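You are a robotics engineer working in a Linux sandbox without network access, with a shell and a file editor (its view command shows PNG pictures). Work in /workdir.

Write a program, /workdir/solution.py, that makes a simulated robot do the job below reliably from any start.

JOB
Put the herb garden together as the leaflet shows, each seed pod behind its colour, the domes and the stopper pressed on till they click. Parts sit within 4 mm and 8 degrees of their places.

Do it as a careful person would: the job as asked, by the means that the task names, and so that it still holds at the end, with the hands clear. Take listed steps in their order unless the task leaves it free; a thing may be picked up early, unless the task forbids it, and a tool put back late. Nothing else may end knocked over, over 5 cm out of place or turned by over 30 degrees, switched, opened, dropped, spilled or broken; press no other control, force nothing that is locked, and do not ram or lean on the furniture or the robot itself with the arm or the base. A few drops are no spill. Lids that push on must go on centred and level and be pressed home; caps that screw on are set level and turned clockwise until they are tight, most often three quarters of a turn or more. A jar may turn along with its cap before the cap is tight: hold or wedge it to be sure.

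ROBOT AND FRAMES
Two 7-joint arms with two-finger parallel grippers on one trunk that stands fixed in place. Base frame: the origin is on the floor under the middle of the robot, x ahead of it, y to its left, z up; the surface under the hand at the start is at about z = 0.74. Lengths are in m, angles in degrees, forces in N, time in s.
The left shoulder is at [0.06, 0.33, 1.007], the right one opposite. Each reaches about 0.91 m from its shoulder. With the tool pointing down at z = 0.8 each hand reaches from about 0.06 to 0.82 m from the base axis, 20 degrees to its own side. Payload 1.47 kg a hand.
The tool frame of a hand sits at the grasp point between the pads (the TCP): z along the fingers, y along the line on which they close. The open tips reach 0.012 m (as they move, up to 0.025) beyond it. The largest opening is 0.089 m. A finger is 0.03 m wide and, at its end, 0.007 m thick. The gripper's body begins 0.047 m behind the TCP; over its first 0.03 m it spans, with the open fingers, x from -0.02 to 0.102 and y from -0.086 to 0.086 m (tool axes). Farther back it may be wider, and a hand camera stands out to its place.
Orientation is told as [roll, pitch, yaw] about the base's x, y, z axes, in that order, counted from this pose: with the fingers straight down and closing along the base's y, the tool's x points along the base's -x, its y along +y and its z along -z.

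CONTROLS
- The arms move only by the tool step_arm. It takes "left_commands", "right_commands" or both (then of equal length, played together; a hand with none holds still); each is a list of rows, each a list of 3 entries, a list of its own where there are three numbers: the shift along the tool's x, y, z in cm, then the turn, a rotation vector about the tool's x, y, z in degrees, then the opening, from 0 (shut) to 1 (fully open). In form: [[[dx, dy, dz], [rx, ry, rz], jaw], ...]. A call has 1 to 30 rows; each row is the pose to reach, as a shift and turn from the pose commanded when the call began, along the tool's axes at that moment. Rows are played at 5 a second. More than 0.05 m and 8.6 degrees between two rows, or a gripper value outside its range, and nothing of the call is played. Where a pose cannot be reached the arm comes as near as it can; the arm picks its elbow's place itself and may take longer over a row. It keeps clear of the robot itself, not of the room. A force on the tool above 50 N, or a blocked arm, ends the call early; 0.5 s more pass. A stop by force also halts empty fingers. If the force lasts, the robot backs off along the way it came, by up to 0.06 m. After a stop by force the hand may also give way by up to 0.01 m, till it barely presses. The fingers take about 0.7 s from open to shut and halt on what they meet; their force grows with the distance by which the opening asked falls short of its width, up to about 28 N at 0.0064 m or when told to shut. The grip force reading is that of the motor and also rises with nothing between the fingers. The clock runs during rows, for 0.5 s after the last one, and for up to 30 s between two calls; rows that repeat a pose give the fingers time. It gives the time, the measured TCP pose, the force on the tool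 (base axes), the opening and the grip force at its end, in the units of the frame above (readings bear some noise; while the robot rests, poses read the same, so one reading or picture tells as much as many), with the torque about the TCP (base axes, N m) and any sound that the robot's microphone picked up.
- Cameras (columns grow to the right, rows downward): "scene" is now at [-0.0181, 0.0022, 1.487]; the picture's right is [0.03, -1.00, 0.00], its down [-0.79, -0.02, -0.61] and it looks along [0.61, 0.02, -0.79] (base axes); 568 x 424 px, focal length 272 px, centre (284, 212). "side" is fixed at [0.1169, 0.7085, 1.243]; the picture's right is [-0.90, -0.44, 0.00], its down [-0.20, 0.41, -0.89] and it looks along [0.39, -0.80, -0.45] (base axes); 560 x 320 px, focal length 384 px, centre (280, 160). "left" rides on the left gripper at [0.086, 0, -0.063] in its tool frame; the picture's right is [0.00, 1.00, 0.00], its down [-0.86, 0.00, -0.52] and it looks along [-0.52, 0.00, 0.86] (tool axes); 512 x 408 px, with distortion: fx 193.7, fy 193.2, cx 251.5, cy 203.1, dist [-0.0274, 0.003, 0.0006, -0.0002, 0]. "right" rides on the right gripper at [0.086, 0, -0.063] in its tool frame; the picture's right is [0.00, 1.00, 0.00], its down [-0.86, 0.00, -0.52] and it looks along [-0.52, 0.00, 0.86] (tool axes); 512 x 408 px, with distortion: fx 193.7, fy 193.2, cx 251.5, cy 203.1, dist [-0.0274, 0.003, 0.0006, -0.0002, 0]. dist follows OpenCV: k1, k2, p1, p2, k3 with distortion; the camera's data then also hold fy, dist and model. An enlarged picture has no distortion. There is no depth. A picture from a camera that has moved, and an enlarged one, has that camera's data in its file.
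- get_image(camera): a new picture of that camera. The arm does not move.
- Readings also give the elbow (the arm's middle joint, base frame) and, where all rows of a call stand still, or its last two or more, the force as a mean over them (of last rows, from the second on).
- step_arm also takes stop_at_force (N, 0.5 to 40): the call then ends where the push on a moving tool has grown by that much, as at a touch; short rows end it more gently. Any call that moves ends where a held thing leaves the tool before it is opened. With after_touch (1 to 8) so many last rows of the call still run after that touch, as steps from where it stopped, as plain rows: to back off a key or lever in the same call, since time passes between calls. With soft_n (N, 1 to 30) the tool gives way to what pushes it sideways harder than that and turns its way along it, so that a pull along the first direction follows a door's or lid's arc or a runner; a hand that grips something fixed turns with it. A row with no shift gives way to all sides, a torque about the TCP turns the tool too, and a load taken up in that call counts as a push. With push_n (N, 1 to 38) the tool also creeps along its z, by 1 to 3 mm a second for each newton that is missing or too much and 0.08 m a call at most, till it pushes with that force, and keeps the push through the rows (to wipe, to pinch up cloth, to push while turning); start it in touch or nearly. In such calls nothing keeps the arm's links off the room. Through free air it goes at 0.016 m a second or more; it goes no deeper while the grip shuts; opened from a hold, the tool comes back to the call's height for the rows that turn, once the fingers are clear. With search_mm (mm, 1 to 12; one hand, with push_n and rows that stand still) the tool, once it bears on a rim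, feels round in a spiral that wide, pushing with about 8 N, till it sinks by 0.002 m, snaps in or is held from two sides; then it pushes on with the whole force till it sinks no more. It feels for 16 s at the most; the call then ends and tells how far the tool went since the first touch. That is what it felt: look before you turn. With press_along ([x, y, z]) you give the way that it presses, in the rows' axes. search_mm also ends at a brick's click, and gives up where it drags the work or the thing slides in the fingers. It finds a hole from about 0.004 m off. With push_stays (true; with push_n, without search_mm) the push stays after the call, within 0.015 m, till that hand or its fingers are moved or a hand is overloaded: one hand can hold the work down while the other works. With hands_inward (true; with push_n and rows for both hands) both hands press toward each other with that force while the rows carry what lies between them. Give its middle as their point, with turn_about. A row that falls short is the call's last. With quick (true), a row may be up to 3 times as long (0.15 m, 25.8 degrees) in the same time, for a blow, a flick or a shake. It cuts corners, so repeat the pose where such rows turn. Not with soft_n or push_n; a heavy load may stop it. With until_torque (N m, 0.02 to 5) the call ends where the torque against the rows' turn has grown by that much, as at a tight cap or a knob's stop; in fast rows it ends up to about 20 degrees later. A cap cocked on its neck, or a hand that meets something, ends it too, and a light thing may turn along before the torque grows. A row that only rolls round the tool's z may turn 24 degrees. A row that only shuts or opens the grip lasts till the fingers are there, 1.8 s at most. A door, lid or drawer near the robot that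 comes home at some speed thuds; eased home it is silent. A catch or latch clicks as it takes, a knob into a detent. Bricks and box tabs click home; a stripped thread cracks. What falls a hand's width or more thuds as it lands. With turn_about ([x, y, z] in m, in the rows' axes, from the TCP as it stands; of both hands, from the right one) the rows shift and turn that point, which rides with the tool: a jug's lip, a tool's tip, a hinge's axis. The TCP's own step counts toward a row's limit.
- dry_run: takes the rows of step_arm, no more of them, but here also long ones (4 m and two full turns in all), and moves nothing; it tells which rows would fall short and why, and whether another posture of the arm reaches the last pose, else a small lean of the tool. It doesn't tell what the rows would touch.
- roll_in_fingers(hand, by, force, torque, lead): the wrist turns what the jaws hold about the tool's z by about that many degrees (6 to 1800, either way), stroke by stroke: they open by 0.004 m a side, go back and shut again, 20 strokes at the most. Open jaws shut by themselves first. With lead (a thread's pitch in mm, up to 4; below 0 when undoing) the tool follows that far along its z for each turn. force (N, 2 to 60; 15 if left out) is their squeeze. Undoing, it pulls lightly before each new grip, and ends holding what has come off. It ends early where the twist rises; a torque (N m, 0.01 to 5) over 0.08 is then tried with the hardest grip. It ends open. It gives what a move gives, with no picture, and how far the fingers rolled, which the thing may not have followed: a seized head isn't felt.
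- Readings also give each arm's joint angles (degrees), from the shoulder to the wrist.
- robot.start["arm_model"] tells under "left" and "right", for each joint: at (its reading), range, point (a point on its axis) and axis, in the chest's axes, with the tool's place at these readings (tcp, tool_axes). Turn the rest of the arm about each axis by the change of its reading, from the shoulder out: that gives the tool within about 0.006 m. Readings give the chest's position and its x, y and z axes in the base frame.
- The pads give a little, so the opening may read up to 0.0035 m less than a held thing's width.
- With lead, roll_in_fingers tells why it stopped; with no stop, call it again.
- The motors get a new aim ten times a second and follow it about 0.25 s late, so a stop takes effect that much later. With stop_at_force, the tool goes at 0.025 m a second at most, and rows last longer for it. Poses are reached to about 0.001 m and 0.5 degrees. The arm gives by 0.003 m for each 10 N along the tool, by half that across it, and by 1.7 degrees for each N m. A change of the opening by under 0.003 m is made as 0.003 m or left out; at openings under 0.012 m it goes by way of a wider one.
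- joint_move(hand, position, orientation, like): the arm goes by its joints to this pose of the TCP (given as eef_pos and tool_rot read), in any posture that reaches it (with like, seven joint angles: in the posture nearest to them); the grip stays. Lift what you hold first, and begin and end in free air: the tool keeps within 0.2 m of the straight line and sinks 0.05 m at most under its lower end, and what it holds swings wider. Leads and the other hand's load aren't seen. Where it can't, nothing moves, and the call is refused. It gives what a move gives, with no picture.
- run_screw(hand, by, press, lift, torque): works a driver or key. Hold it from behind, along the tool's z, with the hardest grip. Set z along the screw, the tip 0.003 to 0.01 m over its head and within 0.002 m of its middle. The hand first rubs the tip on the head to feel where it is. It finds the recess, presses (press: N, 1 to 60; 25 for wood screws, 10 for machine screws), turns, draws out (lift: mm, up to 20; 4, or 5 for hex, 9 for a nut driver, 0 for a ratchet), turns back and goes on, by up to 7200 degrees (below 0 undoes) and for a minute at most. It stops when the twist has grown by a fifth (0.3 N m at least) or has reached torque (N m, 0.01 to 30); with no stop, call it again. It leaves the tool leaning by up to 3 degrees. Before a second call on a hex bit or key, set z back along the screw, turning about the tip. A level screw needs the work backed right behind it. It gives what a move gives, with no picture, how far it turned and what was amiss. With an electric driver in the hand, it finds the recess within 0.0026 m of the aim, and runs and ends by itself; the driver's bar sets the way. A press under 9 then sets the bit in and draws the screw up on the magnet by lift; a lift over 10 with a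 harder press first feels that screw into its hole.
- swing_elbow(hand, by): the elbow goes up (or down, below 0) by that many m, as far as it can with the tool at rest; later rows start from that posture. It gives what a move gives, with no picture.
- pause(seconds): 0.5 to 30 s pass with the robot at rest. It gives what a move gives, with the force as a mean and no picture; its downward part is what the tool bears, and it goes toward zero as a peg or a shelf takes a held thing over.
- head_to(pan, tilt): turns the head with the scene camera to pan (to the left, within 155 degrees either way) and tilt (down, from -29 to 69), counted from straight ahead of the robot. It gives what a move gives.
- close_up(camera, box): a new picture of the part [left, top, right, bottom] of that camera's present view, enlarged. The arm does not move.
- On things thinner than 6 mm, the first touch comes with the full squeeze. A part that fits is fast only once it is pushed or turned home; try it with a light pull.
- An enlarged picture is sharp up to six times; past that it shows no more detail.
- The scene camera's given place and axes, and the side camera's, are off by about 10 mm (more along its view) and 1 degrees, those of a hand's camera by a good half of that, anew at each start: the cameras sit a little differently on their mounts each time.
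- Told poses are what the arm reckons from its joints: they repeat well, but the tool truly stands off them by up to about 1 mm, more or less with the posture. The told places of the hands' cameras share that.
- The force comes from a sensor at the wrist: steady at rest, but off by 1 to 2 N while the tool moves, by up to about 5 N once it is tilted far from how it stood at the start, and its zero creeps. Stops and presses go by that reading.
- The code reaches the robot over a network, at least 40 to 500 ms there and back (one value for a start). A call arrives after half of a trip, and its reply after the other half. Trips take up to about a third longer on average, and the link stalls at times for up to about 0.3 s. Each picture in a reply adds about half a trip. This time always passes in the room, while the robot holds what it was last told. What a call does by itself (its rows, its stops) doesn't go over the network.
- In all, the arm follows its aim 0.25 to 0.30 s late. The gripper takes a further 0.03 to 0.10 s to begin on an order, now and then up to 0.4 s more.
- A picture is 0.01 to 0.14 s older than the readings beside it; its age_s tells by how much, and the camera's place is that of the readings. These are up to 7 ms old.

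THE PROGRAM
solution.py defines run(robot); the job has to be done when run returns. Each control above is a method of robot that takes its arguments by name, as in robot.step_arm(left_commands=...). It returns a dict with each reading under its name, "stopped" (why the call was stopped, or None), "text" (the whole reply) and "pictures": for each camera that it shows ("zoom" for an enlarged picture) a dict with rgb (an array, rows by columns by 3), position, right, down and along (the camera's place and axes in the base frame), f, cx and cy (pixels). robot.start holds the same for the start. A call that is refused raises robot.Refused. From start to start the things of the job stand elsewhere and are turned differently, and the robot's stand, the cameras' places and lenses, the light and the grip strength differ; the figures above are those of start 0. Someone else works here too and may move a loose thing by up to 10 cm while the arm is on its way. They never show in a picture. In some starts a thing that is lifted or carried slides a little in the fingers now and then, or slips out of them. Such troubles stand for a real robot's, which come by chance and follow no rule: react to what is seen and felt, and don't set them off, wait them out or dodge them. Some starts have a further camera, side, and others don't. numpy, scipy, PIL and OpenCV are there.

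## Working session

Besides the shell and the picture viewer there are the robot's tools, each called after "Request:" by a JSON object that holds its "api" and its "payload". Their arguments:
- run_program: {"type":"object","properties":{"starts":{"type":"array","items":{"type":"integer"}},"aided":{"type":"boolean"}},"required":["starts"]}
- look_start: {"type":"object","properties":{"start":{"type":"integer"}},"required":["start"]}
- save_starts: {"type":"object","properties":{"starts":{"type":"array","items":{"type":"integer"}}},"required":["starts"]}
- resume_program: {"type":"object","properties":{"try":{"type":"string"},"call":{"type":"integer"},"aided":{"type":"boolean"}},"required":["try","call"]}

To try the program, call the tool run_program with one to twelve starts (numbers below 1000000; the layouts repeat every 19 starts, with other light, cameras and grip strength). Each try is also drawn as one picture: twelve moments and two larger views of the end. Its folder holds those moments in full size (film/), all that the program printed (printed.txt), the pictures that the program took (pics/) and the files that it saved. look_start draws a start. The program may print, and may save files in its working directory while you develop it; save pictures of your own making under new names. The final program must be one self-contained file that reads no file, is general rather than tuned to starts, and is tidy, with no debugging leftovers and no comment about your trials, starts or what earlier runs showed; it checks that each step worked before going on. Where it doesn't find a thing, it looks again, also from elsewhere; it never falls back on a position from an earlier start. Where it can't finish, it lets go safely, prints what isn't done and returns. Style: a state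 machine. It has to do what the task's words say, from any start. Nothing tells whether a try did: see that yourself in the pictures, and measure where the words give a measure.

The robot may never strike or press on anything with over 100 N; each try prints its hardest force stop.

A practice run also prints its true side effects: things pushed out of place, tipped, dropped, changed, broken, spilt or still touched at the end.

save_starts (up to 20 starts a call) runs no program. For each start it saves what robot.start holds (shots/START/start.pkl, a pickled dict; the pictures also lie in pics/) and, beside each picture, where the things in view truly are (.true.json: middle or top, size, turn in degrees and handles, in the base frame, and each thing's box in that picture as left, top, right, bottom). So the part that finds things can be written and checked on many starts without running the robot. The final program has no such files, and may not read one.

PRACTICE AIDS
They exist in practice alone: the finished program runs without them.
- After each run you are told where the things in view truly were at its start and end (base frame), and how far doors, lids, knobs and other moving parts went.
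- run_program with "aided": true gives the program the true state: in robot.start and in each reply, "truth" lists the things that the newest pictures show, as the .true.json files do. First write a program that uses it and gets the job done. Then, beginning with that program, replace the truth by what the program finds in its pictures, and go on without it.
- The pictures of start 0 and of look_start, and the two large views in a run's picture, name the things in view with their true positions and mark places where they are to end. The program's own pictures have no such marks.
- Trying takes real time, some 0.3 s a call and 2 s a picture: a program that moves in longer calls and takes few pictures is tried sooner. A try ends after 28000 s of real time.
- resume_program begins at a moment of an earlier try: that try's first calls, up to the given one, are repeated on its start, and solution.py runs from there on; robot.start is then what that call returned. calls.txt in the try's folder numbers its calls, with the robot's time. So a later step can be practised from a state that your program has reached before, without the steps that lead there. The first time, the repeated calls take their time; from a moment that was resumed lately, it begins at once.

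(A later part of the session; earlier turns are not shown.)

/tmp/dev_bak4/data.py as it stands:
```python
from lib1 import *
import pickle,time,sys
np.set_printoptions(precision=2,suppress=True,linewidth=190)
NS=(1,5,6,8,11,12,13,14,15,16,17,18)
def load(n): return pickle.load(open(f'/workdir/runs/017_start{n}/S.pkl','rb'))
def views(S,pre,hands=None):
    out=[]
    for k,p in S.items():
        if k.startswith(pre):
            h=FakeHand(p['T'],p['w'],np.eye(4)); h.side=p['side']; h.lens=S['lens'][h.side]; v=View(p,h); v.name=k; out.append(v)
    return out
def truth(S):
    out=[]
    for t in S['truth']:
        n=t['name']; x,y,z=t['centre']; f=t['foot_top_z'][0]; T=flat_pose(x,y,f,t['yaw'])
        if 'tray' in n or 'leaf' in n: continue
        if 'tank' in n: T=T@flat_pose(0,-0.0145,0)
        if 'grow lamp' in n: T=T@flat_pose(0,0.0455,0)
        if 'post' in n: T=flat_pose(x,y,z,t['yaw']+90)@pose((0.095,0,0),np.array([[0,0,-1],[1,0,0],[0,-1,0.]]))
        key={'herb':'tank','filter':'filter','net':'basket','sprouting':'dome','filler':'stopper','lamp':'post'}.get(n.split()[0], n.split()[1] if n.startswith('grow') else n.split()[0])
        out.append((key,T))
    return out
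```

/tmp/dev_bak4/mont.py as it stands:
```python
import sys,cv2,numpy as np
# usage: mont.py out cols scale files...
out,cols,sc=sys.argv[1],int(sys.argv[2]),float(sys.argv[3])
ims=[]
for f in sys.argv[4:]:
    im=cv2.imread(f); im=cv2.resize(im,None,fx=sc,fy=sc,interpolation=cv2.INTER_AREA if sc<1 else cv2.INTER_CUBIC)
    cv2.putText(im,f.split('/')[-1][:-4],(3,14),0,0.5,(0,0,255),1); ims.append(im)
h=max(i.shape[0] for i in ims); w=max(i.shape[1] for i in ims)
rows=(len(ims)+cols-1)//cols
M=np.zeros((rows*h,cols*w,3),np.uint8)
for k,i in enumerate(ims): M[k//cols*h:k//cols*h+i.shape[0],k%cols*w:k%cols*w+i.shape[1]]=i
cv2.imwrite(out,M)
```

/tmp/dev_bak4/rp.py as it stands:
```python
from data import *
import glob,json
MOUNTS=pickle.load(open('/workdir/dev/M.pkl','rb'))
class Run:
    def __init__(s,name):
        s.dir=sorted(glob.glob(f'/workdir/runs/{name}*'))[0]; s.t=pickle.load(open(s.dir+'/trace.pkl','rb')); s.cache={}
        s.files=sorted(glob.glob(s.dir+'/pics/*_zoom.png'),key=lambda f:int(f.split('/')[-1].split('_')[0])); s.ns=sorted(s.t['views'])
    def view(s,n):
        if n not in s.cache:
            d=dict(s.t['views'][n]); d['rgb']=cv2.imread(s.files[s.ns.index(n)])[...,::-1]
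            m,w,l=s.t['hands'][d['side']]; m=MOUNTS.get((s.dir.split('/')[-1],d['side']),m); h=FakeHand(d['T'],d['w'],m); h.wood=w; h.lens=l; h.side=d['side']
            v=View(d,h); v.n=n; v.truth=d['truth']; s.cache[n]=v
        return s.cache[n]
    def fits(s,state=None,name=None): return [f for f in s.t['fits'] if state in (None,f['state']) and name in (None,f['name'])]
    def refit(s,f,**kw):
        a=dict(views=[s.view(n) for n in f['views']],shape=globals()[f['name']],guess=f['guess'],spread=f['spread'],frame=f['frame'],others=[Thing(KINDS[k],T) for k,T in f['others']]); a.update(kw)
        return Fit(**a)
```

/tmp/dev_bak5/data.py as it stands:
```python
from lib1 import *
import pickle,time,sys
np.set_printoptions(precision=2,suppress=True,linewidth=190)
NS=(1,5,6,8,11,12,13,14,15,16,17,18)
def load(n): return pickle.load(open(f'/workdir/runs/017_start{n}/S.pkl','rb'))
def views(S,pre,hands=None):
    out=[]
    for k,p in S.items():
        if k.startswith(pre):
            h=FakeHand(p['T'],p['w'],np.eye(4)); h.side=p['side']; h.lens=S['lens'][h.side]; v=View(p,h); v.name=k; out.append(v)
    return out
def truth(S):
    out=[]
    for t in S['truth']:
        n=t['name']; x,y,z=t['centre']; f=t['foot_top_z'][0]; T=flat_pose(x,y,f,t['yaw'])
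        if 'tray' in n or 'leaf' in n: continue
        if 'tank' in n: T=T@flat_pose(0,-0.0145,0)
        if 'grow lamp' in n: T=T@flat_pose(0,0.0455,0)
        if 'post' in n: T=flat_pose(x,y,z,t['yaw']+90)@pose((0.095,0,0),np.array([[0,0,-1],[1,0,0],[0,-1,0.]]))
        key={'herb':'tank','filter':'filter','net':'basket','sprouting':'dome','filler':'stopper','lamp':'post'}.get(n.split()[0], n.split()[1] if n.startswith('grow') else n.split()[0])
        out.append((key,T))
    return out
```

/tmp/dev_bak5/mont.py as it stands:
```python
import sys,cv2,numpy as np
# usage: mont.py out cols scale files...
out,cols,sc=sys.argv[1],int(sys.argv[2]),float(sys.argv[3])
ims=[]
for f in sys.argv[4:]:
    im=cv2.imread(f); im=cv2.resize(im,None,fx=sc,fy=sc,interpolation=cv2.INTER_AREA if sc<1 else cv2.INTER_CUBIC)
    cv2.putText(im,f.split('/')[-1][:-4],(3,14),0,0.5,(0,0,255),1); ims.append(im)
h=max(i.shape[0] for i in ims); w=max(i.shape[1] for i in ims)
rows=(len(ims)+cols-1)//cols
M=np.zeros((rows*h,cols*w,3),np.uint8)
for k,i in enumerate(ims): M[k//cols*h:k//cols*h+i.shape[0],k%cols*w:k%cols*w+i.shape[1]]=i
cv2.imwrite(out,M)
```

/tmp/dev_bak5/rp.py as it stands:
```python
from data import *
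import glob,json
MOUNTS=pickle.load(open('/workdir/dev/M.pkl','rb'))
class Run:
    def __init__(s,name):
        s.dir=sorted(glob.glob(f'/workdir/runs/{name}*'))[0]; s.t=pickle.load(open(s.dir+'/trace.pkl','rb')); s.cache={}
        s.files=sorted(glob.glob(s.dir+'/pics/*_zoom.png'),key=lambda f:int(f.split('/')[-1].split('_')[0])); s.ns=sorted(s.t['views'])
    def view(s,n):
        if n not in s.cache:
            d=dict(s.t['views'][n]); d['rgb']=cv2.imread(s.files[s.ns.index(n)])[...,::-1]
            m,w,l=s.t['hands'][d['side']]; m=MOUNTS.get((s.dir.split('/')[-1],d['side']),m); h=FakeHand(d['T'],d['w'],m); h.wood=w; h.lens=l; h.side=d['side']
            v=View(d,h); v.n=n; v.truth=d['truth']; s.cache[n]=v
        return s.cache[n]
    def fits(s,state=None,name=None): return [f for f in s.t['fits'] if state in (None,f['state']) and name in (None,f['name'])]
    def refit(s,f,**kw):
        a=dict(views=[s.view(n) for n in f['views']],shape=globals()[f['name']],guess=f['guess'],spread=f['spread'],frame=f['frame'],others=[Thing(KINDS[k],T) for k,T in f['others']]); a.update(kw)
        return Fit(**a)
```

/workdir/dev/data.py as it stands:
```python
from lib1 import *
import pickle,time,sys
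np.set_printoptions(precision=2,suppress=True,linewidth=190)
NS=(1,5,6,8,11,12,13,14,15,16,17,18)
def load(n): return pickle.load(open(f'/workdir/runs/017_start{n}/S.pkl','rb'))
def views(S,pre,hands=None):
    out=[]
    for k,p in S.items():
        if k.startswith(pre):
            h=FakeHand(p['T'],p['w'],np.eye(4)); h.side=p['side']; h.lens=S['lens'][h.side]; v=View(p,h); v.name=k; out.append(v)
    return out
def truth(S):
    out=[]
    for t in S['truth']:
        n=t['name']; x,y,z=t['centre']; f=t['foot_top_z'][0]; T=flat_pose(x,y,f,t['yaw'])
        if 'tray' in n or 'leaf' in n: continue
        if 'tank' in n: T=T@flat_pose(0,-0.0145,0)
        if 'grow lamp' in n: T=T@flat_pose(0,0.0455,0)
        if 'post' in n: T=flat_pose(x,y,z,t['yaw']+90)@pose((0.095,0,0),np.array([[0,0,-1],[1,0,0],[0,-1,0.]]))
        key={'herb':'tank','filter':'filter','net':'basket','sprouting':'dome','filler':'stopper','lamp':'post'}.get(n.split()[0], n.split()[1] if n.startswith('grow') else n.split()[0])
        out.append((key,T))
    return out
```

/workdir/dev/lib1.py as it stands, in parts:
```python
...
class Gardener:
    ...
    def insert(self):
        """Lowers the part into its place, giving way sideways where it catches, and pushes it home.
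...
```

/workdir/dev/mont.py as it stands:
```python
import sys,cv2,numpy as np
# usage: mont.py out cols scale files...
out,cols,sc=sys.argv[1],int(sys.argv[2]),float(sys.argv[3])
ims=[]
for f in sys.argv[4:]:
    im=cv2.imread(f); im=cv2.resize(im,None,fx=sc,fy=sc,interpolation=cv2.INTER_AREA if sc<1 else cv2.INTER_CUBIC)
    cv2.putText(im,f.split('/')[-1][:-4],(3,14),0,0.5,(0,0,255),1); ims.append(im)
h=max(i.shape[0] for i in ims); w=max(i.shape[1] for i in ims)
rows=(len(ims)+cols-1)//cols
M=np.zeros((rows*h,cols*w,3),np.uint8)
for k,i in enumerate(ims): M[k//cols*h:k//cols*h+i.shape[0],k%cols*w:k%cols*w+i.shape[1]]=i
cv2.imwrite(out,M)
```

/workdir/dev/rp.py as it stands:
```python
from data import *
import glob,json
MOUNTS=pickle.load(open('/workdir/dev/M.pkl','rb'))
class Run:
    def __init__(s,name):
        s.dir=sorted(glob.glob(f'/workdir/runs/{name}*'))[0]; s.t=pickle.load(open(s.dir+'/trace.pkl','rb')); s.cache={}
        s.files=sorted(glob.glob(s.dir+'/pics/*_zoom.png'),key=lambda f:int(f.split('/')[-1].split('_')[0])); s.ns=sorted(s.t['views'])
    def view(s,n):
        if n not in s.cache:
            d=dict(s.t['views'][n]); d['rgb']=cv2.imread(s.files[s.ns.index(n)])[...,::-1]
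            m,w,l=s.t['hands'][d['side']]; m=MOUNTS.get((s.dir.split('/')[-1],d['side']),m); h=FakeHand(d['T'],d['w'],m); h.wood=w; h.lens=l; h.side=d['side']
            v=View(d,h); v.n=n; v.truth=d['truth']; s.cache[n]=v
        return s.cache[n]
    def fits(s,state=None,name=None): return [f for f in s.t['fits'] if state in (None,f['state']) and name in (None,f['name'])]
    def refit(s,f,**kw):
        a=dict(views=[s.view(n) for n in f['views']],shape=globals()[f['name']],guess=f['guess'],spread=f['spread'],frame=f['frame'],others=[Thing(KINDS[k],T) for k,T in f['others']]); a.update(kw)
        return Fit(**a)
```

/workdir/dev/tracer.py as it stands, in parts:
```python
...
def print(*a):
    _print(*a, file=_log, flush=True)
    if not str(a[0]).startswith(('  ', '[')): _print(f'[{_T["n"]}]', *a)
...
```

```bash
cd /workdir; ls runs | tail -20; ls runs/029_start32* | head -30; sed -n 1,200p runs/029_start32*/log.txt | cut -c1-200 | grep -v "align\|approach" | head -150
```

```text
025_start14
025_start7
026_start14
026_start20
026_start25
026_start27
026_start30
026_start31
026_start32
026_start34
027_start32
028_start32
029_start14
029_start20
029_start27
029_start30
029_start32
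029_start34
029_start36
029_start40
calls.txt
f024_calibrate.jpg
f051_calibrate.jpg
f066_survey.jpg
f069_approach.jpg
f072_grasp.jpg
f078_align.jpg
f081_align.jpg
f083_align.jpg
f090_check.jpg
f098_check.jpg
f101_approach.jpg
f104_grasp.jpg
f111_align.jpg
f114_align.jpg
f116_align.jpg
f118_align.jpg
f125_check.jpg
f128_approach.jpg
f131_grasp.jpg
f151_survey.jpg
f156_approach.jpg
f159_grasp.jpg
f165_align.jpg
f168_align.jpg
f173_check.jpg
f176_approach.jpg
f179_grasp.jpg
f199_survey.jpg
f225_survey.jpg
    24 calibrate DECK    q0.84 n246 d[-1.94  3.19 12.12  0.54  0.27 -0.09]
    24 calibrate DECK    q0.83 n247 d[ 1.66  3.86 14.53  0.11  0.38 -0.23]
    24 calibrate DECK    q0.85 n421 d[ 6.09 -1.15 14.56  0.59 -0.13 -0.29]
    24 calibrate DECK    q0.90 n425 d[ 4.86  3.7  14.53  0.23  0.6  -0.33]
    24 calibrate DECK    q0.89 n437 d[10.93  2.22 14.23 -0.03  0.57 -0.34]
    24 calibrate DECK    q0.87 n420 d[ 8.62  5.91 14.28 -0.65  0.1  -0.28]
    24 calibrate DECK    q0.87 n428 d[ 1.33  6.87 13.32  0.02 -0.58 -0.34]
    mount [-0.44 -1.63 14.95] [ 0.61  0.36 -0.76] gap 0.32
    24 calibrate DECK    q0.84 n246 d[ 0.   -0.24 -0.11  0.15 -0.   -0.01]
    24 calibrate DECK    q0.84 n247 d[-0.12  0.13  0.35 -0.02  0.02  0.04]
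    24 calibrate DECK    q0.85 n421 d[0.11 0.   0.01 0.04 0.06 0.04]
    24 calibrate DECK    q0.90 n425 d[ 0.09  0.13 -0.15 -0.07  0.12 -0.05]
    24 calibrate DECK    q0.89 n437 d[-0.09 -0.14 -0.19 -0.01 -0.02 -0.01]
    24 calibrate DECK    q0.87 n420 d[ 0.08  0.03 -0.16 -0.1  -0.08  0.05]
    24 calibrate DECK    q0.87 n428 d[-0.18 -0.01  0.08  0.08  0.01 -0.03]
    mount [-0.44 -1.62 14.94] [ 0.61  0.36 -0.76] gap 0.31
    24 calibrate DECK    q0.83 n246 d[ 0.02 -0.18 -0.04  0.08 -0.   -0.01]
    24 calibrate DECK    q0.84 n247 d[-0.08  0.14  0.22 -0.    0.    0.03]
    24 calibrate DECK    q0.85 n421 d[0.1  0.01 0.01 0.02 0.05 0.04]
    24 calibrate DECK    q0.90 n425 d[ 0.07  0.12 -0.17 -0.04  0.1  -0.04]
    24 calibrate DECK    q0.89 n437 d[-0.07 -0.14 -0.18 -0.01 -0.02 -0.01]
    24 calibrate DECK    q0.87 n420 d[ 0.1   0.02 -0.14 -0.06 -0.06  0.05]
    24 calibrate DECK    q0.87 n427 d[-0.16 -0.01  0.05  0.05  0.01 -0.03]
    mount [-0.45 -1.62 14.94] [ 0.61  0.37 -0.76] gap 0.32
    51 calibrate LAMP    q0.88 n98 d[ 2.35  0.13  5.86  0.12 -0.1   0.  ]
    51 calibrate LAMP    q0.61 n100 d[-0.53 -2.67  2.28  0.16 -0.13  0.09]
    51 calibrate LAMP    q0.86 n263 d[ 1.1  -9.99  5.17  0.26 -0.34 -0.2 ]
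    51 calibrate LAMP    q0.87 n245 d[ 2.87 -2.69  7.16  0.74 -0.02 -0.02]
    51 calibrate LAMP    q0.89 n224 d[ 4.73 -1.95  5.94  0.49 -0.13 -0.24]
    51 calibrate LAMP    q0.91 n252 d[-1.57  0.68  5.33  0.17  0.11 -0.2 ]
    51 calibrate LAMP    q0.93 n226 d[-6.21 -4.12  3.88  0.05 -0.12 -0.26]
    mount [0.46 0.78 7.17] [-0.11  0.62 -0.56] gap 0.42
    51 calibrate LAMP    q0.88 n98 d[ 0.46  0.6  -1.31 -0.02  0.02 -0.01]
    51 calibrate LAMP    q0.63 n100 d[ 0.03 -1.15 -0.66  0.01  0.01  0.05]
    51 calibrate LAMP    q0.86 n264 d[-0.19  0.26 -0.27  0.12 -0.13  0.03]
    51 calibrate LAMP    q0.87 n246 d[ 0.43 -0.3   0.09  0.12  0.08  0.03]
    51 calibrate LAMP    q0.89 n225 d[ 0.05 -0.13  0.43  0.11 -0.02 -0.01]
    51 calibrate LAMP    q0.91 n252 d[-0.39  0.06 -0.26  0.   -0.04  0.01]
    51 calibrate LAMP    q0.93 n226 d[ 0.37 -0.2  -0.18  0.04 -0.13 -0.03]
    mount [0.48 0.8  7.14] [-0.11  0.62 -0.57] gap 0.40
    51 calibrate LAMP    q0.87 n98 d[ 0.17  0.52 -0.37 -0.01  0.02  0.01]
    51 calibrate LAMP    q0.62 n100 d[-0.08 -0.59  0.04  0.    0.02  0.02]
    51 calibrate LAMP    q0.85 n264 d[-0.18  0.26 -0.2   0.06 -0.1   0.03]
    51 calibrate LAMP    q0.87 n246 d[ 0.4  -0.28  0.12  0.05  0.04  0.03]
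    51 calibrate LAMP    q0.89 n224 d[ 0.04 -0.11  0.39  0.06 -0.   -0.  ]
    51 calibrate LAMP    q0.91 n252 d[-0.37  0.07 -0.23  0.   -0.02  0.01]
    51 calibrate LAMP    q0.92 n226 d[ 0.35 -0.18 -0.11  0.02 -0.08 -0.04]
    mount [0.46 0.85 7.13] [-0.1   0.62 -0.56] gap 0.40
[51 102s cpu10] survey
    66 survey   TANK    q0.49 n599 d[ 0.25 -0.29  0.    0.    0.    0.09]
    66 survey   TANK    q0.42 n605 d[-1.84  0.41  0.    0.    0.    0.01]
    stock tank[524 -53 775]t0 deck[537 197 760]t0 lamp[ 553 -387  762]t0 post[ 527 -481  752]t90 filter[648 331 770]t0 basket[573 331 766]t0 basket[497 329 766]t0 basket[421 328 766]t0 basil[ 401 -402
[66 130s cpu36] choose
  == filter left at [647.83 331.29 770.44] heading 0 lean 0
    71 grasp    lower False -> -0.5 F[-0.1  0.1 -0.3]
    72 grasp    FILTER  q0.56 n207 d[-0.23  0.25  0.35  0.    0.    0.  ]
    72 grasp    FILTER  q0.57 n207 d[-0.38  0.3   0.31  0.11  0.17  0.  ]
    72 grasp    FILTER  q0.58 n131 d[-0.59  0.26 -0.18 -0.    0.    0.  ]
    74 grasp    lift True dF[-0.3  0.2 -0.7]
    call 74 width 31.9
    call 77 place heading -55 lean -0 [ 41.  29.   2.  98.  -1.  53. -11.]
    85 insert   lower True -> 13.4 F[ 0.3 -0.6 -0.6]
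    87 insert   press 18 idle[ 0.1  0.  -0.7] moved[ 0.   0.2 -3.7] F[ 0.5 -1.8 -0.3]
    90 check    FILTER  q0.72 n273 d[-0.35  0.43  1.83  0.78  0.57  0.  ]
    90 check    FILTER  q0.72 n274 d[-0.37  0.45  1.85  0.81  0.6   0.  ]
[90 203s cpu39] press
    93 press    lower True -> 6.0 F[ 0.3  0.3 -0.1]
    95 press    press 30 idle[ 0.  -0.1 -0.6] moved[-0.1  0.2 -2.5] F[ 1.  -1.   1.8]
    98 check    FILTER  q0.73 n239 d[ 1.53 -1.59 -0.35  0.81  0.47  0.  ]
    98 check    FILTER  q0.73 n239 d[ 1.56 -1.64 -0.33  0.77  0.45  0.  ]
[98 218s cpu40] choose
  == deck left at [537.03 197.08 760.39] heading 1 lean 0
    103 grasp    lower False -> -0.0 F[ 0.   0.1 -0.4]
    104 grasp    DECK    q0.76 n312 d[-0.06 -0.04 -0.08  0.    0.   -0.03]
    104 grasp    DECK    q0.76 n313 d[-0.05 -0.03 -0.08 -0.02 -0.03 -0.03]
    104 grasp    DECK    q0.31 n296 d[ 1.28  3.01  0.19  0.   -0.    0.83]
    106 grasp    lift True dF[ 0.3  0.1 -1.7]
    call 106 width 12.9
    call 110 place heading 35 lean 0 [41. 30.  1. 89. -0. 61. 77.]
    120 insert   lower True -> 7.0 F[-0.2  0.1 -1.2]
    122 insert   press 5 idle[ 0.5 -0.1 -2.2] moved[-0.8  0.9  0.2] F[ 0.4 -0.3 -1. ]
    125 check    DECK    q0.80 n333 d[ 0.23 -0.11  0.19  0.11  0.04  0.2 ]
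    125 check    DECK    q0.80 n333 d[ 0.24 -0.11  0.2   0.13  0.05  0.2 ]
[125 266s cpu43] choose
  == basil basket left at [572.68 330.51 765.58] heading -15 lean 0
    130 grasp    lower False -> -0.6 F[ 0.3 -0.1 -0.2]
    131 grasp    BASKET  q0.47 n336 d[ 0.22  0.11  0.2  -0.    0.    0.  ]
    131 grasp    BASKET  q0.50 n335 d[-0.09  0.16  0.14  0.07  0.6   0.  ]
    131 grasp    BASKET  q0.25 n159 d[-4.28 -3.12 -0.19  0.    0.    0.  ]
    133 grasp    lift True dF[-0.2  0.1 -0.6]
    call 133 width 37.2
call 135 joint_move heard None stopped stopped (left hand): the held thing left the tool; the commanded pose is now the measured one
basil basket: the part slipped out of the fingers
[135 289s cpu46] recover
[137 293s cpu46] survey
    151 survey   LAMP    q0.73 n198 d[ 0.28 -0.15 -0.03  0.    0.   -0.03]
    151 survey   POST    q0.67 n116 d[ 0.34  0.05  0.02  0.    0.   -0.04]
    151 survey   BASKET  q0.05 n147 d[0.04 0.57 0.05 0.   0.   0.  ]
    151 survey   BASKET  q0.53 n142 d[-0.15 -0.13 -0.04  0.   -0.    0.01]
    151 survey   BASKET  q0.51 n145 d[-0.18  0.07  0.14  0.    0.    0.01]
    151 survey   POD     q0.81 n87 d[ 0.36 -0.04  0.    0.    0.   -0.01]
    151 survey   POD     q0.79 n96 d[ 0.4  -0.16  0.06  0.    0.   -0.01]
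    151 survey   POD     q0.67 n96 d[ 0.4  -0.05  0.12  0.    0.   -0.  ]
    151 survey   STOPPER q0.71 n57 d[ 0.47 -0.21 -0.08  0.    0.    0.  ]
    151 survey   DOME    q0.53 n160 d[ 0.44  0.14 -0.01  0.    0.   -0.  ]
    151 survey   DOME    q0.49 n160 d[ 0.18 -0.03  0.18  0.    0.   -0.  ]
    151 survey   DOME    q0.42 n161 d[ 0.29  0.03 -0.12  0.    0.    0.01]
    151 survey   DECK    q0.69 n563 d[ 0.92 -0.22  0.    0.    0.    0.24]
    151 survey   DECK    q0.69 n563 d[-0.02  0.    0.    0.   -0.    0.  ]
    151 survey   DECK    q0.38 n563 d[0.14 0.04 0.   0.   0.   0.01]
    stock tank[523 -52 775]t0 lamp[ 553 -387  762]t0 post[ 527 -481  752]t90 basket[497 329 766]t0 basket[421 328 766]t0 basil[ 401 -402  773]t0 chive[ 397 -277  773]t0 thyme[ 399 -339  773]t0 stopper
[151 317s cpu51] choose
  == basil basket left at [496.81 329.2  766.09] heading -30 lean 0
    158 grasp    lower False -> 0.3 F[ 0.  -0.4 -0.3]
    159 grasp    BASKET  q0.47 n331 d[-0.16 -0.09  0.3  -0.    0.    0.  ]
    159 grasp    BASKET  q0.51 n330 d[-0.4   0.07  0.27  0.32  0.46  0.  ]
    159 grasp    BASKET  q0.22 n164 d[-3.97  0.47  1.44  0.    0.    0.  ]
    161 grasp    lift True dF[-0.3  0.2 -0.3]
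    call 161 width 38.4
    call 164 place heading -70 lean -0 [ 46.  29.   1.  86.  -1.  64. -23.]
    170 insert   lower True -> 7.1 F[ 0.3 -0.3  0.3]
    173 check    BASKET  q0.62 n330 d[ 0.14  0.22 -0.12 -0.01 -0.15  0.  ]
    173 check    BASKET  q0.62 n330 d[ 0.16  0.23 -0.13  0.01 -0.17  0.  ]
[173 365s cpu54] choose
  == chive basket left at [420.67 328.   766.14] heading -15 lean 0
    178 grasp    lower False -> -0.1 F[ 0.2  0.  -0.3]
    179 grasp    BASKET  q0.49 n336 d[ 0.08 -0.17  0.03  0.    0.    0.  ]
    179 grasp    BASKET  q0.50 n331 d[-0.25 -0.01 -0.1   0.39  0.46  0.  ]
    179 grasp    BASKET  q0.23 n165 d[-3.24  0.72  1.46  0.    0.    0.  ]
    181 grasp    lift True dF[ 0.2 -0.2  0.2]
    call 181 width 37.2
call 183 joint_move heard None stopped stopped (left hand): the held thing left the tool; the commanded pose is now the measured one
chive basket: the part slipped out of the fingers
[183 386s cpu55] recover
[185 390s cpu55] survey
    199 survey   LAMP    q0.74 n199 d[ 0.01 -0.14  0.01  0.   -0.   -0.03]
    199 survey   POST    q0.67 n115 d[-0.05  0.12  0.18  0.    0.    0.04]
    199 survey   BASKET  q0.05 n143 d[-0.22 -0.1   0.02  0.   -0.    0.  ]
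    199 survey   POD     q0.81 n87 d[-0.02  0.07  0.14  0.    0.   -0.01]
    199 survey   POD     q0.79 n96 d[ 0.01 -0.    0.13  0.    0.   -0.01]
    199 survey   POD     q0.67 n96 d[ 0.03 -0.02  0.13  0.    0.   -0.  ]
    199 survey   STOPPER q0.69 n57 d[ 0.05 -0.12 -0.1   0.    0.    0.  ]
    199 survey   DOME    q0.51 n160 d[ 0.18  0.09 -0.07  0.    0.   -0.  ]
    199 survey   DOME    q0.49 n161 d[ 0.05 -0.05  0.02  0.    0.    0.  ]
    199 survey   DOME    q0.42 n161 d[-0.08  0.04 -0.2   0.   -0.    0.  ]
    199 survey   DECK    q0.68 n529 d[0.43 0.25 0.   0.   0.   0.04]
    199 survey   DECK    q0.39 n558 d[ 0.03  0.01  0.    0.   -0.    0.01]
    199 survey   DECK    q0.68 n529 d[0.01 0.01 0.   0.   0.   0.02]
    stock tank[523 -52 775]t0 lamp[ 553 -387  762]t0 post[ 527 -481  752]t90 basil[ 401 -402  773]t0 chive[ 397 -277  773]t0 thyme[ 399 -339  773]t0 stopper[ 473 -428  755]t0 dome[ 640 -264  761]t0 do
[199 414s cpu61] choose
```

View /workdir/start0/pics/000_scene.png

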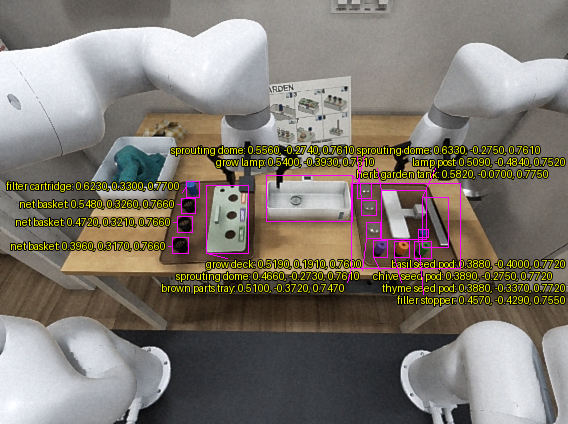

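```bash
cd /workdir/runs; for d in 02[1-9]_start*; do [ -f $d/log.txt ] && echo "$d: $(grep -A12 '== .* basket' $d/log.txt | grep -E 'width|==' | sed -E 's/.*(heading.*)/\1/; s/.*width/w/' | tr '\n' ' ')"; done; sed -n 128,137p 029_start32/calls.txt | cut -c1-300
```

```text
021_start0: heading 150 lean 0 w 38.5 heading -150 lean 0 w 38.5 heading -135 lean -10 w 37.7 heading -165 lean -10 
021_start1: heading -30 lean 0 w 38.4 heading -30 lean 0 w 38.4 heading -120 lean 0 w 38.4 heading 75 lean 0 
021_start14: heading 45 lean -20 heading 180 lean 10 w 38.2 heading 150 lean 0 w 38.2 heading -165 lean 0 w 37.4 heading 105 lean 20 
021_start2: heading 75 lean 0 w 37.6 heading 105 lean 0 w 37.6 heading 180 lean 0 w 38.4 heading 105 lean 10 
021_start3: heading 60 lean 0 w 38.4 heading 135 lean 0 w 37.3 heading 180 lean 0 w 38.4 heading 120 lean 10 
021_start4: heading -150 lean 0 w 38.4 heading 150 lean 0 w 38.4 heading 180 lean 0 w 38.4 heading -105 lean 0 
021_start5: heading 180 lean 0 w 38.4 heading -150 lean 0 w 38.4 heading 180 lean 0 w 38.4 heading -75 lean 0 
021_start6: heading -150 lean 0 w 38.4 heading -45 lean -10 w 37.2 heading -105 lean 10 w 37.2 heading 180 lean -10 
023_start10: heading 30 lean 0 w 38.4 heading -30 lean 0 w 38.4 heading -60 lean -10 w 38.4 
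023_start11: 
023_start12: 
023_start13: 
023_start15: 
023_start16: 
023_start17: 
023_start18: heading 30 lean 0 w 38.4 heading 150 lean 0 w 38.4 heading 30 lean 0 w 38.4 
023_start33: 
023_start7: heading -135 lean -10 w 37.4 heading -60 lean 0 w 38.2 heading 0 lean 0 w 38.2 
023_start8: 
023_start9: 
025_start14: heading -135 lean -20 w 37.1 heading -30 lean 0 w 38.2 heading 30 lean 0 w 38.2 
025_start7: heading -135 lean -10 w 37.4 heading -30 lean 0 w 38.2 heading 0 lean 0 w 38.2 
026_start14: heading -135 lean -20 w 37.1 heading -30 lean 0 w 38.2 heading 30 lean 0 w 38.2 
026_start20: heading 150 lean 0 w 38.4 heading 165 lean 0 w 37.3 heading 150 lean 0 w 38.4 
026_start25: heading 30 lean 0 w 38.3 heading 135 lean -10 w 37.3 heading 45 lean 10 w 37.3 
026_start27: heading -135 lean -10 w 37.3 heading -30 lean 0 w 38.3 heading 0 lean 0 w 38.3 
026_start30: 
026_start31: heading 30 lean 0 w 38.4 heading -30 lean 0 w 38.4 heading 15 lean 0 w 37.6 
026_start32: heading -15 lean 0 w 37.2 heading -15 lean 0 w 37.2 heading -120 lean 0 w 38.4 
026_start34: heading 150 lean 0 w 38.5 heading 150 lean -10 w 38.5 heading 30 lean 20 heading -135 lean -20 w 38.1 
029_start14: heading -135 lean -20 heading 0 lean 10 w 38.2 heading -30 lean 0 w 38.2 heading 30 lean 0 w 38.2 
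029_start20: heading 150 lean 0 w 38.4 heading 165 lean 0 w 37.3 heading 150 lean 0 w 38.4 
029_start27: heading -135 lean -10 w 37.3 heading -30 lean 0 w 38.3 heading 0 lean 0 w 38.3 
029_start30: heading 30 lean 0 w 38.5 heading -90 lean 0 w 38.5 heading -15 lean -10 w 37.4 
029_start32: heading -15 lean 0 w 37.2 heading -30 lean 0 w 38.4 heading -15 lean 0 w 37.2 
029_start34: heading 150 lean 0 w 38.5 heading 150 lean -10 w 38.5 heading 30 lean 20 w 38.1 
029_start36: heading 30 lean 0 w 38.5 heading 135 lean 0 w 37.1 heading 45 lean 0 w 37.1 
029_start40: heading -120 lean 0 w 38.5 heading -30 lean 0 w 38.5 heading 0 lean 0 w 38.5 
128 274.3 s close_up
129 276.0 s step_arm
130 280.1 s step_arm
131 280.6 s close_up
132 283.2 s step_arm
133 285.5 s step_arm
134 287.4 s step_arm
135 289.4 s joint_move
136 291.4 s step_arm
137 293.4 s step_arm
```

```bash
cd /workdir/runs/029_start32; python ../../dev/mont.py /tmp/m.png 3 0.5 f131_grasp.jpg f159_grasp.jpg f179_grasp.jpg f165_align.jpg f151_survey.jpg f199_survey.jpg; ls; cat printed.txt | head -40
```

```text
calls.txt
f024_calibrate.jpg
f051_calibrate.jpg
f066_survey.jpg
f069_approach.jpg
f072_grasp.jpg
f078_align.jpg
f081_align.jpg
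f083_align.jpg
f090_check.jpg
f098_check.jpg
f101_approach.jpg
f104_grasp.jpg
f111_align.jpg
f114_align.jpg
f116_align.jpg
f118_align.jpg
f125_check.jpg
f128_approach.jpg
f131_grasp.jpg
f151_survey.jpg
f156_approach.jpg
f159_grasp.jpg
f165_align.jpg
f168_align.jpg
f173_check.jpg
f176_approach.jpg
f179_grasp.jpg
f199_survey.jpg
f225_survey.jpg
f251_survey.jpg
f289_survey.jpg
f327_survey.jpg
f365_survey.jpg
f403_survey.jpg
f441_survey.jpg
f479_survey.jpg
f517_survey.jpg
f555_survey.jpg
f593_survey.jpg
f631_survey.jpg
f669_survey.jpg
f707_survey.jpg
film
film.png
log.txt
pics
printed.txt
solution.py
trace.pkl
[135] call 135 joint_move heard None stopped stopped (left hand): the held thing left the tool; the commanded pose is now the measured one
[135] basil basket: the part slipped out of the fingers
[183] call 183 joint_move heard None stopped stopped (left hand): the held thing left the tool; the commanded pose is now the measured one
[183] chive basket: the part slipped out of the fingers
[199] chive basket: the part is not in sight
[225] chive basket: the part is not in sight
[251] chive basket: the part is not in sight
[289] chive basket: the part is not in sight
[327] chive basket: the part is not in sight
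[365] chive basket: the part is not in sight
[403] chive basket: the part is not in sight
[441] chive basket: the part is not in sight
[479] chive basket: the part is not in sight
[517] chive basket: the part is not in sight
[555] chive basket: the part is not in sight
[593] chive basket: the part is not in sight
[631] chive basket: the part is not in sight
[669] chive basket: the part is not in sight
[707] chive basket: the part is not in sight
[707] Not done: chive basket, thyme basket, basil pod, chive pod, thyme pod, basil dome, chive dome, thyme dome, stopper, post, lamp
```

View /tmp/m.png

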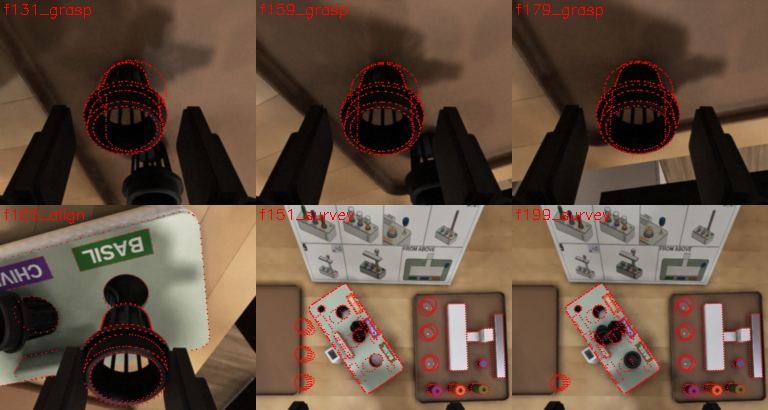

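```bash
cd /workdir/runs/029_start32; ls film; ls pics | wc -l; python - <<'E'
import sys; sys.path.insert(0,'/workdir/dev')
from rp import *
R=Run('029_start32')
for n in R.ns:
    if 125<n<230:
        v=R.t['views'][n]; print(n,v['state'],v['side'],v['T'][:3,3].round(3),[(t['name'],t['centre'],t['tilt'],t['yaw']) for t in v['truth'] if 'basket' in t['name']])
ims=[R.view(n).image for n in (165,199) if n in R.ns]
cv2.imwrite('/tmp/m.png',np.hstack(ims)[...,::-1])
E
```

```text
00_0s.png
01_46s.png
02_80s.png
03_130s.png
04_236s.png
05_369s.png
06_507s.png
07_733s.png
08_913s.png
09_1125s.png
10_1315s.png
11_1546s.png
426
128 approach left [0.57 0.33 0.88] [('net basket', [0.421, 0.329, 0.766], 0, -89.0), ('net basket', [0.497, 0.329, 0.766], 0, -89.0), ('net basket', [0.573, 0.33, 0.766], 0, -89.0)]
131 grasp left [0.57 0.33 0.81] [('net basket', [0.421, 0.329, 0.766], 0, -89.0), ('net basket', [0.497, 0.329, 0.766], 0, -89.0), ('net basket', [0.573, 0.33, 0.766], 0, -89.0)]
140 survey left [0.41 0.4  1.1 ] [('net basket', [0.421, 0.329, 0.766], 0, -89.0), ('net basket', [0.497, 0.329, 0.766], 0, -89.0), ('net basket', [0.543, -0.073, 0.826], 42, -121.0)]
143 survey left [0.41 0.12 1.1 ] [('net basket', [0.421, 0.329, 0.766], 0, -89.0), ('net basket', [0.497, 0.329, 0.766], 0, -89.0), ('net basket', [0.543, -0.073, 0.826], 42, -121.0)]
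148 survey right [ 0.41 -0.4   1.1 ] [('net basket', [0.421, 0.329, 0.766], 0, -89.0), ('net basket', [0.497, 0.329, 0.766], 0, -89.0), ('net basket', [0.543, -0.073, 0.826], 42, -121.0)]
151 survey right [ 0.41 -0.12  1.1 ] [('net basket', [0.421, 0.329, 0.766], 0, -89.0), ('net basket', [0.497, 0.329, 0.766], 0, -89.0), ('net basket', [0.543, -0.073, 0.826], 42, -121.0)]
156 approach left [0.5  0.33 0.88] [('net basket', [0.421, 0.329, 0.766], 0, -89.0), ('net basket', [0.497, 0.329, 0.766], 0, -89.0), ('net basket', [0.543, -0.073, 0.826], 42, -121.0)]
159 grasp left [0.5  0.33 0.81] [('net basket', [0.421, 0.329, 0.766], 0, -89.0), ('net basket', [0.497, 0.329, 0.766], 0, -89.0), ('net basket', [0.543, -0.073, 0.826], 42, -121.0)]
165 align left [ 0.47 -0.11  0.91] [('net basket', [0.421, 0.329, 0.766], 0, -89.0), ('net basket', [0.475, -0.114, 0.873], 0, -130.0), ('net basket', [0.543, -0.073, 0.826], 42, -121.0)]
168 align left [ 0.48 -0.11  0.88] [('net basket', [0.421, 0.329, 0.766], 0, -89.0), ('net basket', [0.476, -0.114, 0.842], 0, -129.0), ('net basket', [0.543, -0.073, 0.826], 42, -121.0)]
173 check left [ 0.47 -0.11  0.91] [('net basket', [0.421, 0.329, 0.766], 0, -89.0), ('net basket', [0.476, -0.115, 0.804], 0, -129.0), ('net basket', [0.543, -0.073, 0.826], 42, -121.0)]
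176 approach left [0.42 0.33 0.88] [('net basket', [0.421, 0.329, 0.766], 0, -89.0), ('net basket', [0.476, -0.115, 0.804], 0, -129.0), ('net basket', [0.543, -0.073, 0.826], 42, -121.0)]
179 grasp left [0.42 0.33 0.81] [('net basket', [0.421, 0.329, 0.766], 0, -89.0), ('net basket', [0.476, -0.115, 0.804], 0, -129.0), ('net basket', [0.543, -0.073, 0.826], 42, -121.0)]
188 survey left [0.41 0.4  1.1 ] [('net basket', [0.535, -0.045, 0.839], 44, -79.0), ('net basket', [0.476, -0.115, 0.804], 0, -129.0), ('net basket', [0.543, -0.074, 0.826], 51, -122.0)]
191 survey left [0.41 0.12 1.1 ] [('net basket', [0.535, -0.045, 0.839], 44, -79.0), ('net basket', [0.476, -0.115, 0.804], 0, -129.0), ('net basket', [0.543, -0.074, 0.826], 51, -122.0)]
196 survey right [ 0.41 -0.4   1.1 ] [('net basket', [0.535, -0.045, 0.839], 44, -79.0), ('net basket', [0.476, -0.115, 0.804], 0, -129.0), ('net basket', [0.543, -0.074, 0.826], 51, -122.0)]
199 survey right [ 0.41 -0.12  1.1 ] [('net basket', [0.535, -0.045, 0.839], 44, -79.0), ('net basket', [0.476, -0.115, 0.804], 0, -129.0), ('net basket', [0.543, -0.074, 0.826], 51, -122.0)]
202 survey right [ 0.41 -0.4   1.1 ] [('net basket', [0.535, -0.045, 0.839], 44, -79.0), ('net basket', [0.476, -0.115, 0.804], 0, -129.0), ('net basket', [0.543, -0.074, 0.826], 51, -122.0)]
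205 survey right [ 0.41 -0.12  1.1 ] [('net basket', [0.535, -0.045, 0.839], 44, -79.0), ('net basket', [0.476, -0.115, 0.804], 0, -129.0), ('net basket', [0.543, -0.074, 0.826], 51, -122.0)]
208 survey right [ 0.55 -0.1   1.1 ] [('net basket', [0.535, -0.045, 0.839], 44, -79.0), ('net basket', [0.476, -0.115, 0.804], 0, -129.0), ('net basket', [0.543, -0.074, 0.826], 51, -122.0)]
211 survey right [ 0.55 -0.45  1.1 ] [('net basket', [0.535, -0.045, 0.839], 44, -79.0), ('net basket', [0.476, -0.115, 0.804], 0, -129.0), ('net basket', [0.543, -0.074, 0.826], 51, -122.0)]
216 survey left [0.41 0.4  1.1 ] [('net basket', [0.535, -0.045, 0.839], 44, -79.0), ('net basket', [0.476, -0.115, 0.804], 0, -129.0), ('net basket', [0.543, -0.074, 0.826], 51, -122.0)]
219 survey left [0.41 0.12 1.1 ] [('net basket', [0.535, -0.045, 0.839], 44, -79.0), ('net basket', [0.476, -0.115, 0.804], 0, -129.0), ('net basket', [0.543, -0.074, 0.826], 51, -122.0)]
222 survey left [0.55 0.1  1.1 ] [('net basket', [0.535, -0.045, 0.839], 44, -79.0), ('net basket', [0.476, -0.115, 0.804], 0, -129.0), ('net basket', [0.543, -0.074, 0.826], 51, -122.0)]
225 survey left [0.55 0.45 1.1 ] [('net basket', [0.535, -0.045, 0.839], 44, -79.0), ('net basket', [0.476, -0.115, 0.804], 0, -129.0), ('net basket', [0.543, -0.074, 0.826], 51, -122.0)]
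228 survey left [0.41 0.4  1.1 ] [('net basket', [0.535, -0.045, 0.839], 44, -79.0), ('net basket', [0.476, -0.115, 0.804], 0, -129.0), ('net basket', [0.543, -0.074, 0.826], 51, -122.0)][ WARN:0@0.605] global loadsave.cpp:1063 imwrite_ Unsupported depth image for selected encoder is fallbacked to CV_8U.
```

View /workdir/runs/029_start32/film.png

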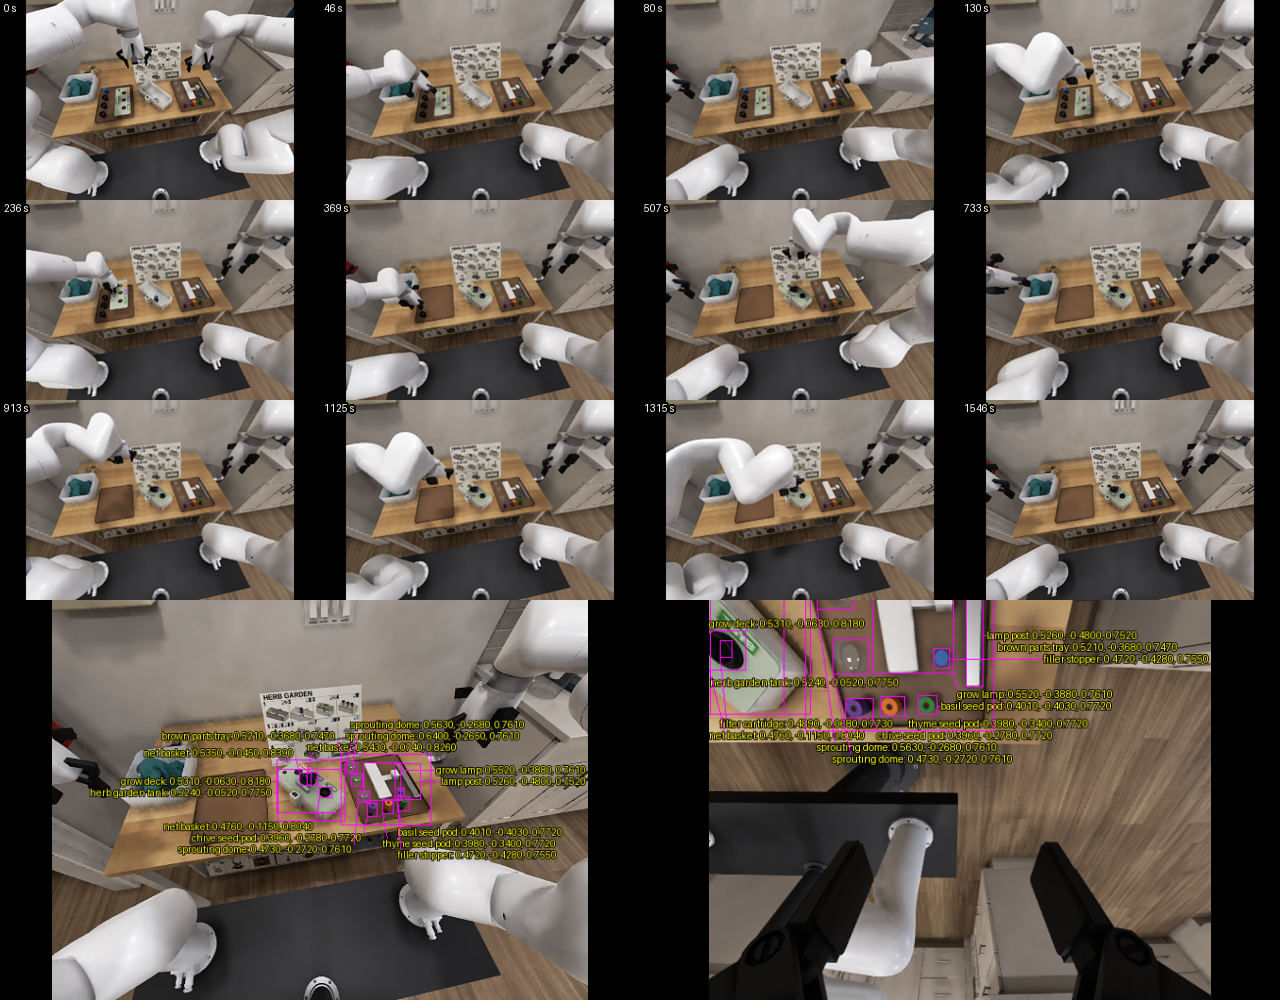

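```bash
cd /workdir/dev; cat t_route.py | head -60; cp ../solution.py /tmp/sol_ctx7_start.py; rm -rf /tmp/dev_bak6; cp -r /workdir/dev /tmp/dev_bak6; cat > ../solution.py <<'E'
def run(robot):
    s=robot.start
    print({k:v for k,v in s.items() if k.startswith('left') or k in('stopped','time_s','heard')})
    print(s.get('text'))
E
```

```text
from rp import *
class Rb: start=pickle.load(open('/workdir/shots/0/start.pkl','rb'))
def scene(R,n):
    s=R.t['scenes'][max(k for k in R.t['scenes'] if k<=n)]; g=Gardener(Rb); sc=g.scene
    sc.built={k:Thing(KINDS[a],T) for k,(a,T) in s['built'].items()}; sc.loose=[Thing(KINDS[a],T) for a,T in s['loose']]
    sc.fixtures=np.kron(s['fixtures'],np.ones((4,4),np.float32)); sc.floors=s['floors']; sc.extent=s['extent']; return g
def check(g,start,stops,thing):
    h=g.hand; ter=g.scene.terrain(thing); S=thing.shape
    dense=apply(g.held,lattice(S.corners.min(0),S.corners.max(0),0.008)); js=[h.arm.inverse([start],h.joints)[0][0]]+[j for _,j in stops]
    print('start z %.3f'%start[2,3],[ (p[:3,3].round(3),j.round()) for p,j in stops])
    for a,b in zip(js,js[1:]):
        T=h.arm.forward(np.linspace(a,b,100))[0]
        print(' load',(ter.headroom(spread_out(dense,T),4)[::5]*1000).round(),'\n hand',(ter.headroom(spread_out(hand_points(h.opening),T),4)[::5]*1000).round())
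if __name__=='__main__':
    R=Run('026_start32'); g=scene(R,443); h=g.hand=g.hands[1]; f=[f for f in R.t['fits'] if f['n']==443][0]; T=R.t['views'][443]['T']
    g.thing=[t for t in g.scene.loose if t.kind.name=='post'][0]; g.held=inverse(T)@f['pose']; g.seat=g.scene.seats[-2]; g.grip=POST_GRIPS[0]
    h.pose=raised(T,0.005); h.joints=h.arm.inverse([h.pose],np.array([67,36,-4,84,-53,99,-52.]))[0][0]; h.opening=0.024
    pl=g.thing.origin@g.thing.kind.likes; g.take_aim(pl); print(g.aim.round(2))
    check(g,*route(h,raised(g.aim,0.025),g.scene.terrain(g.thing),apply(g.held,KINDS["post"].box)),g.thing)
    R=Run('026_start27'); g=scene(R,512); h=g.hand=g.hands[1]; f=[f for f in R.t['fits'] if f['n']==512][0]; T=R.t['views'][512]['T']
    g.thing=g.scene.loose[0]; g.held=inverse(T)@f['pose']; g.seat=g.scene.seats[-1]; g.grip=KINDS['lamp'].grips[0]
    h.pose=raised(T,0.03); h.joints=h.arm.inverse([h.pose])[0][0]; h.opening=0.027; g.take_aim(g.scene.seat_places(g.seat))
    check(g,*route(h,raised(g.aim,0.062),g.scene.terrain(g.thing),apply(g.held,KINDS["lamp"].box)),g.thing)
```

Request:
{"api": "resume_program", "payload": {"try": "029_start32", "call": 135, "aided": true}}

```text
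start 32: the program ran to its end; ended at 290 s after 0 calls; force stops 0; side effects: none; picture: runs/030_start32/film.png
truly, at the start (base frame, m): herb garden tank middle [0.523, -0.053, 0.775], turned 35.0 degrees; filter cartridge middle [0.648, 0.331, 0.77], turned -89.0 degrees; grow deck middle [0.537, 0.197, 0.76], turned 1.0 degrees; net basket middle [0.421, 0.329, 0.766], turned -89.0 degrees; basil seed pod middle [0.401, -0.403, 0.772], turned -88.0 degrees; net basket middle [0.497, 0.329, 0.766], turned -89.0 degrees; chive seed pod middle [0.396, -0.278, 0.772], turned -88.0 degrees; net basket middle [0.573, 0.33, 0.766], turned -89.0 degrees; thyme seed pod middle [0.398, -0.34, 0.772], turned -88.0 degrees; lamp post middle [0.526, -0.48, 0.752], turned -88.0 degrees; grow lamp middle [0.552, -0.388, 0.761], turned -178.0 degrees; sprouting dome middle [0.64, -0.265, 0.761], turned -88.0 degrees; sprouting dome middle [0.563, -0.268, 0.761], turned -88.0 degrees; sprouting dome middle [0.473, -0.272, 0.761], turned -88.0 degrees; filler stopper middle [0.472, -0.428, 0.755], turned -88.0 degrees; brown parts tray middle [0.521, -0.368, 0.747], turned -88.0 degrees
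truly, at the end (base frame, m): herb garden tank middle [0.524, -0.052, 0.775], turned 35.0 degrees; filter cartridge middle [0.489, -0.068, 0.773], turned -145.0 degrees; grow deck middle [0.531, -0.063, 0.818], turned 35.0 degrees; net basket middle [0.421, 0.329, 0.766], turned -89.0 degrees; basil seed pod middle [0.401, -0.403, 0.772], turned -88.0 degrees; net basket middle [0.497, 0.329, 0.766], turned -89.0 degrees; chive seed pod middle [0.396, -0.278, 0.772], turned -88.0 degrees; net basket middle [0.543, -0.073, 0.826], turned -121.0 degrees; thyme seed pod middle [0.398, -0.34, 0.772], turned -88.0 degrees; lamp post middle [0.526, -0.48, 0.752], turned -88.0 degrees; grow lamp middle [0.552, -0.388, 0.761], turned -178.0 degrees; sprouting dome middle [0.64, -0.265, 0.761], turned -88.0 degrees; sprouting dome middle [0.563, -0.268, 0.761], turned -88.0 degrees; sprouting dome middle [0.473, -0.272, 0.761], turned -88.0 degrees; filler stopper middle [0.472, -0.428, 0.755], turned -88.0 degrees; herb garden leaflet middle [0.811, -0.129, 0.873], turned -90.0 degrees
{'stopped': 'stopped (left hand): the held thing left the tool; the commanded pose is now the measured one', 'time_s': 289.4, 'left_eef_pos': [0.5202, -0.0435, 0.9378], 'left_tool_rot': [0.5, -0.3, 119.1], 'left_force': [-1.8, -4.7, -0.5], 'left_moment': [0.54, -0.08, -0.08], 'left_grip_width': 0.0, 'left_grip_force': 22.8, 'left_joint angles': [37.8, 25.3, 1.2, 88.0, -0.1, 67.2, -21.9], 'left_elbow': [0.196, 0.2232, 1.249]}
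time_s: 289.4
left_eef_pos: [0.5202, -0.0435, 0.9378]
left_tool_rot: [0.5, -0.3, 119.1]
left_force: [-1.8, -4.7, -0.5]
left_moment: [0.54, -0.08, -0.08]
left_grip_width: 0.0
left_grip_force: 22.8
left_joint angles: [37.8, 25.3, 1.2, 88.0, -0.1, 67.2, -21.9]
left_elbow: [0.196, 0.2232, 1.249]
right_eef_pos: [0.3495, -0.4506, 1.1]
right_tool_rot: [0.1, 0.1, -180.0]
right_force: [-0.7, 0.0, -0.6]
right_moment: [-0.02, -0.09, 0.02]
right_grip_width: 0.0888
right_grip_force: 0.1
right_joint angles: [-21.8, -31.4, -0.3, 123.9, -0.3, 87.4, -22.2]
right_elbow: [-0.0408, -0.2899, 1.2839]
chest position: [-0.0005, -0.001, 1.0071]
chest axes: [[1.0, -0.0005, 0.0003], [0.0005, 1.0, 0.0008], [-0.0003, -0.0008, 1.0]]
head pan, tilt: [-9.8, 54.6]
stopped (left hand): the held thing left the tool; the commanded pose is now the measured one
```

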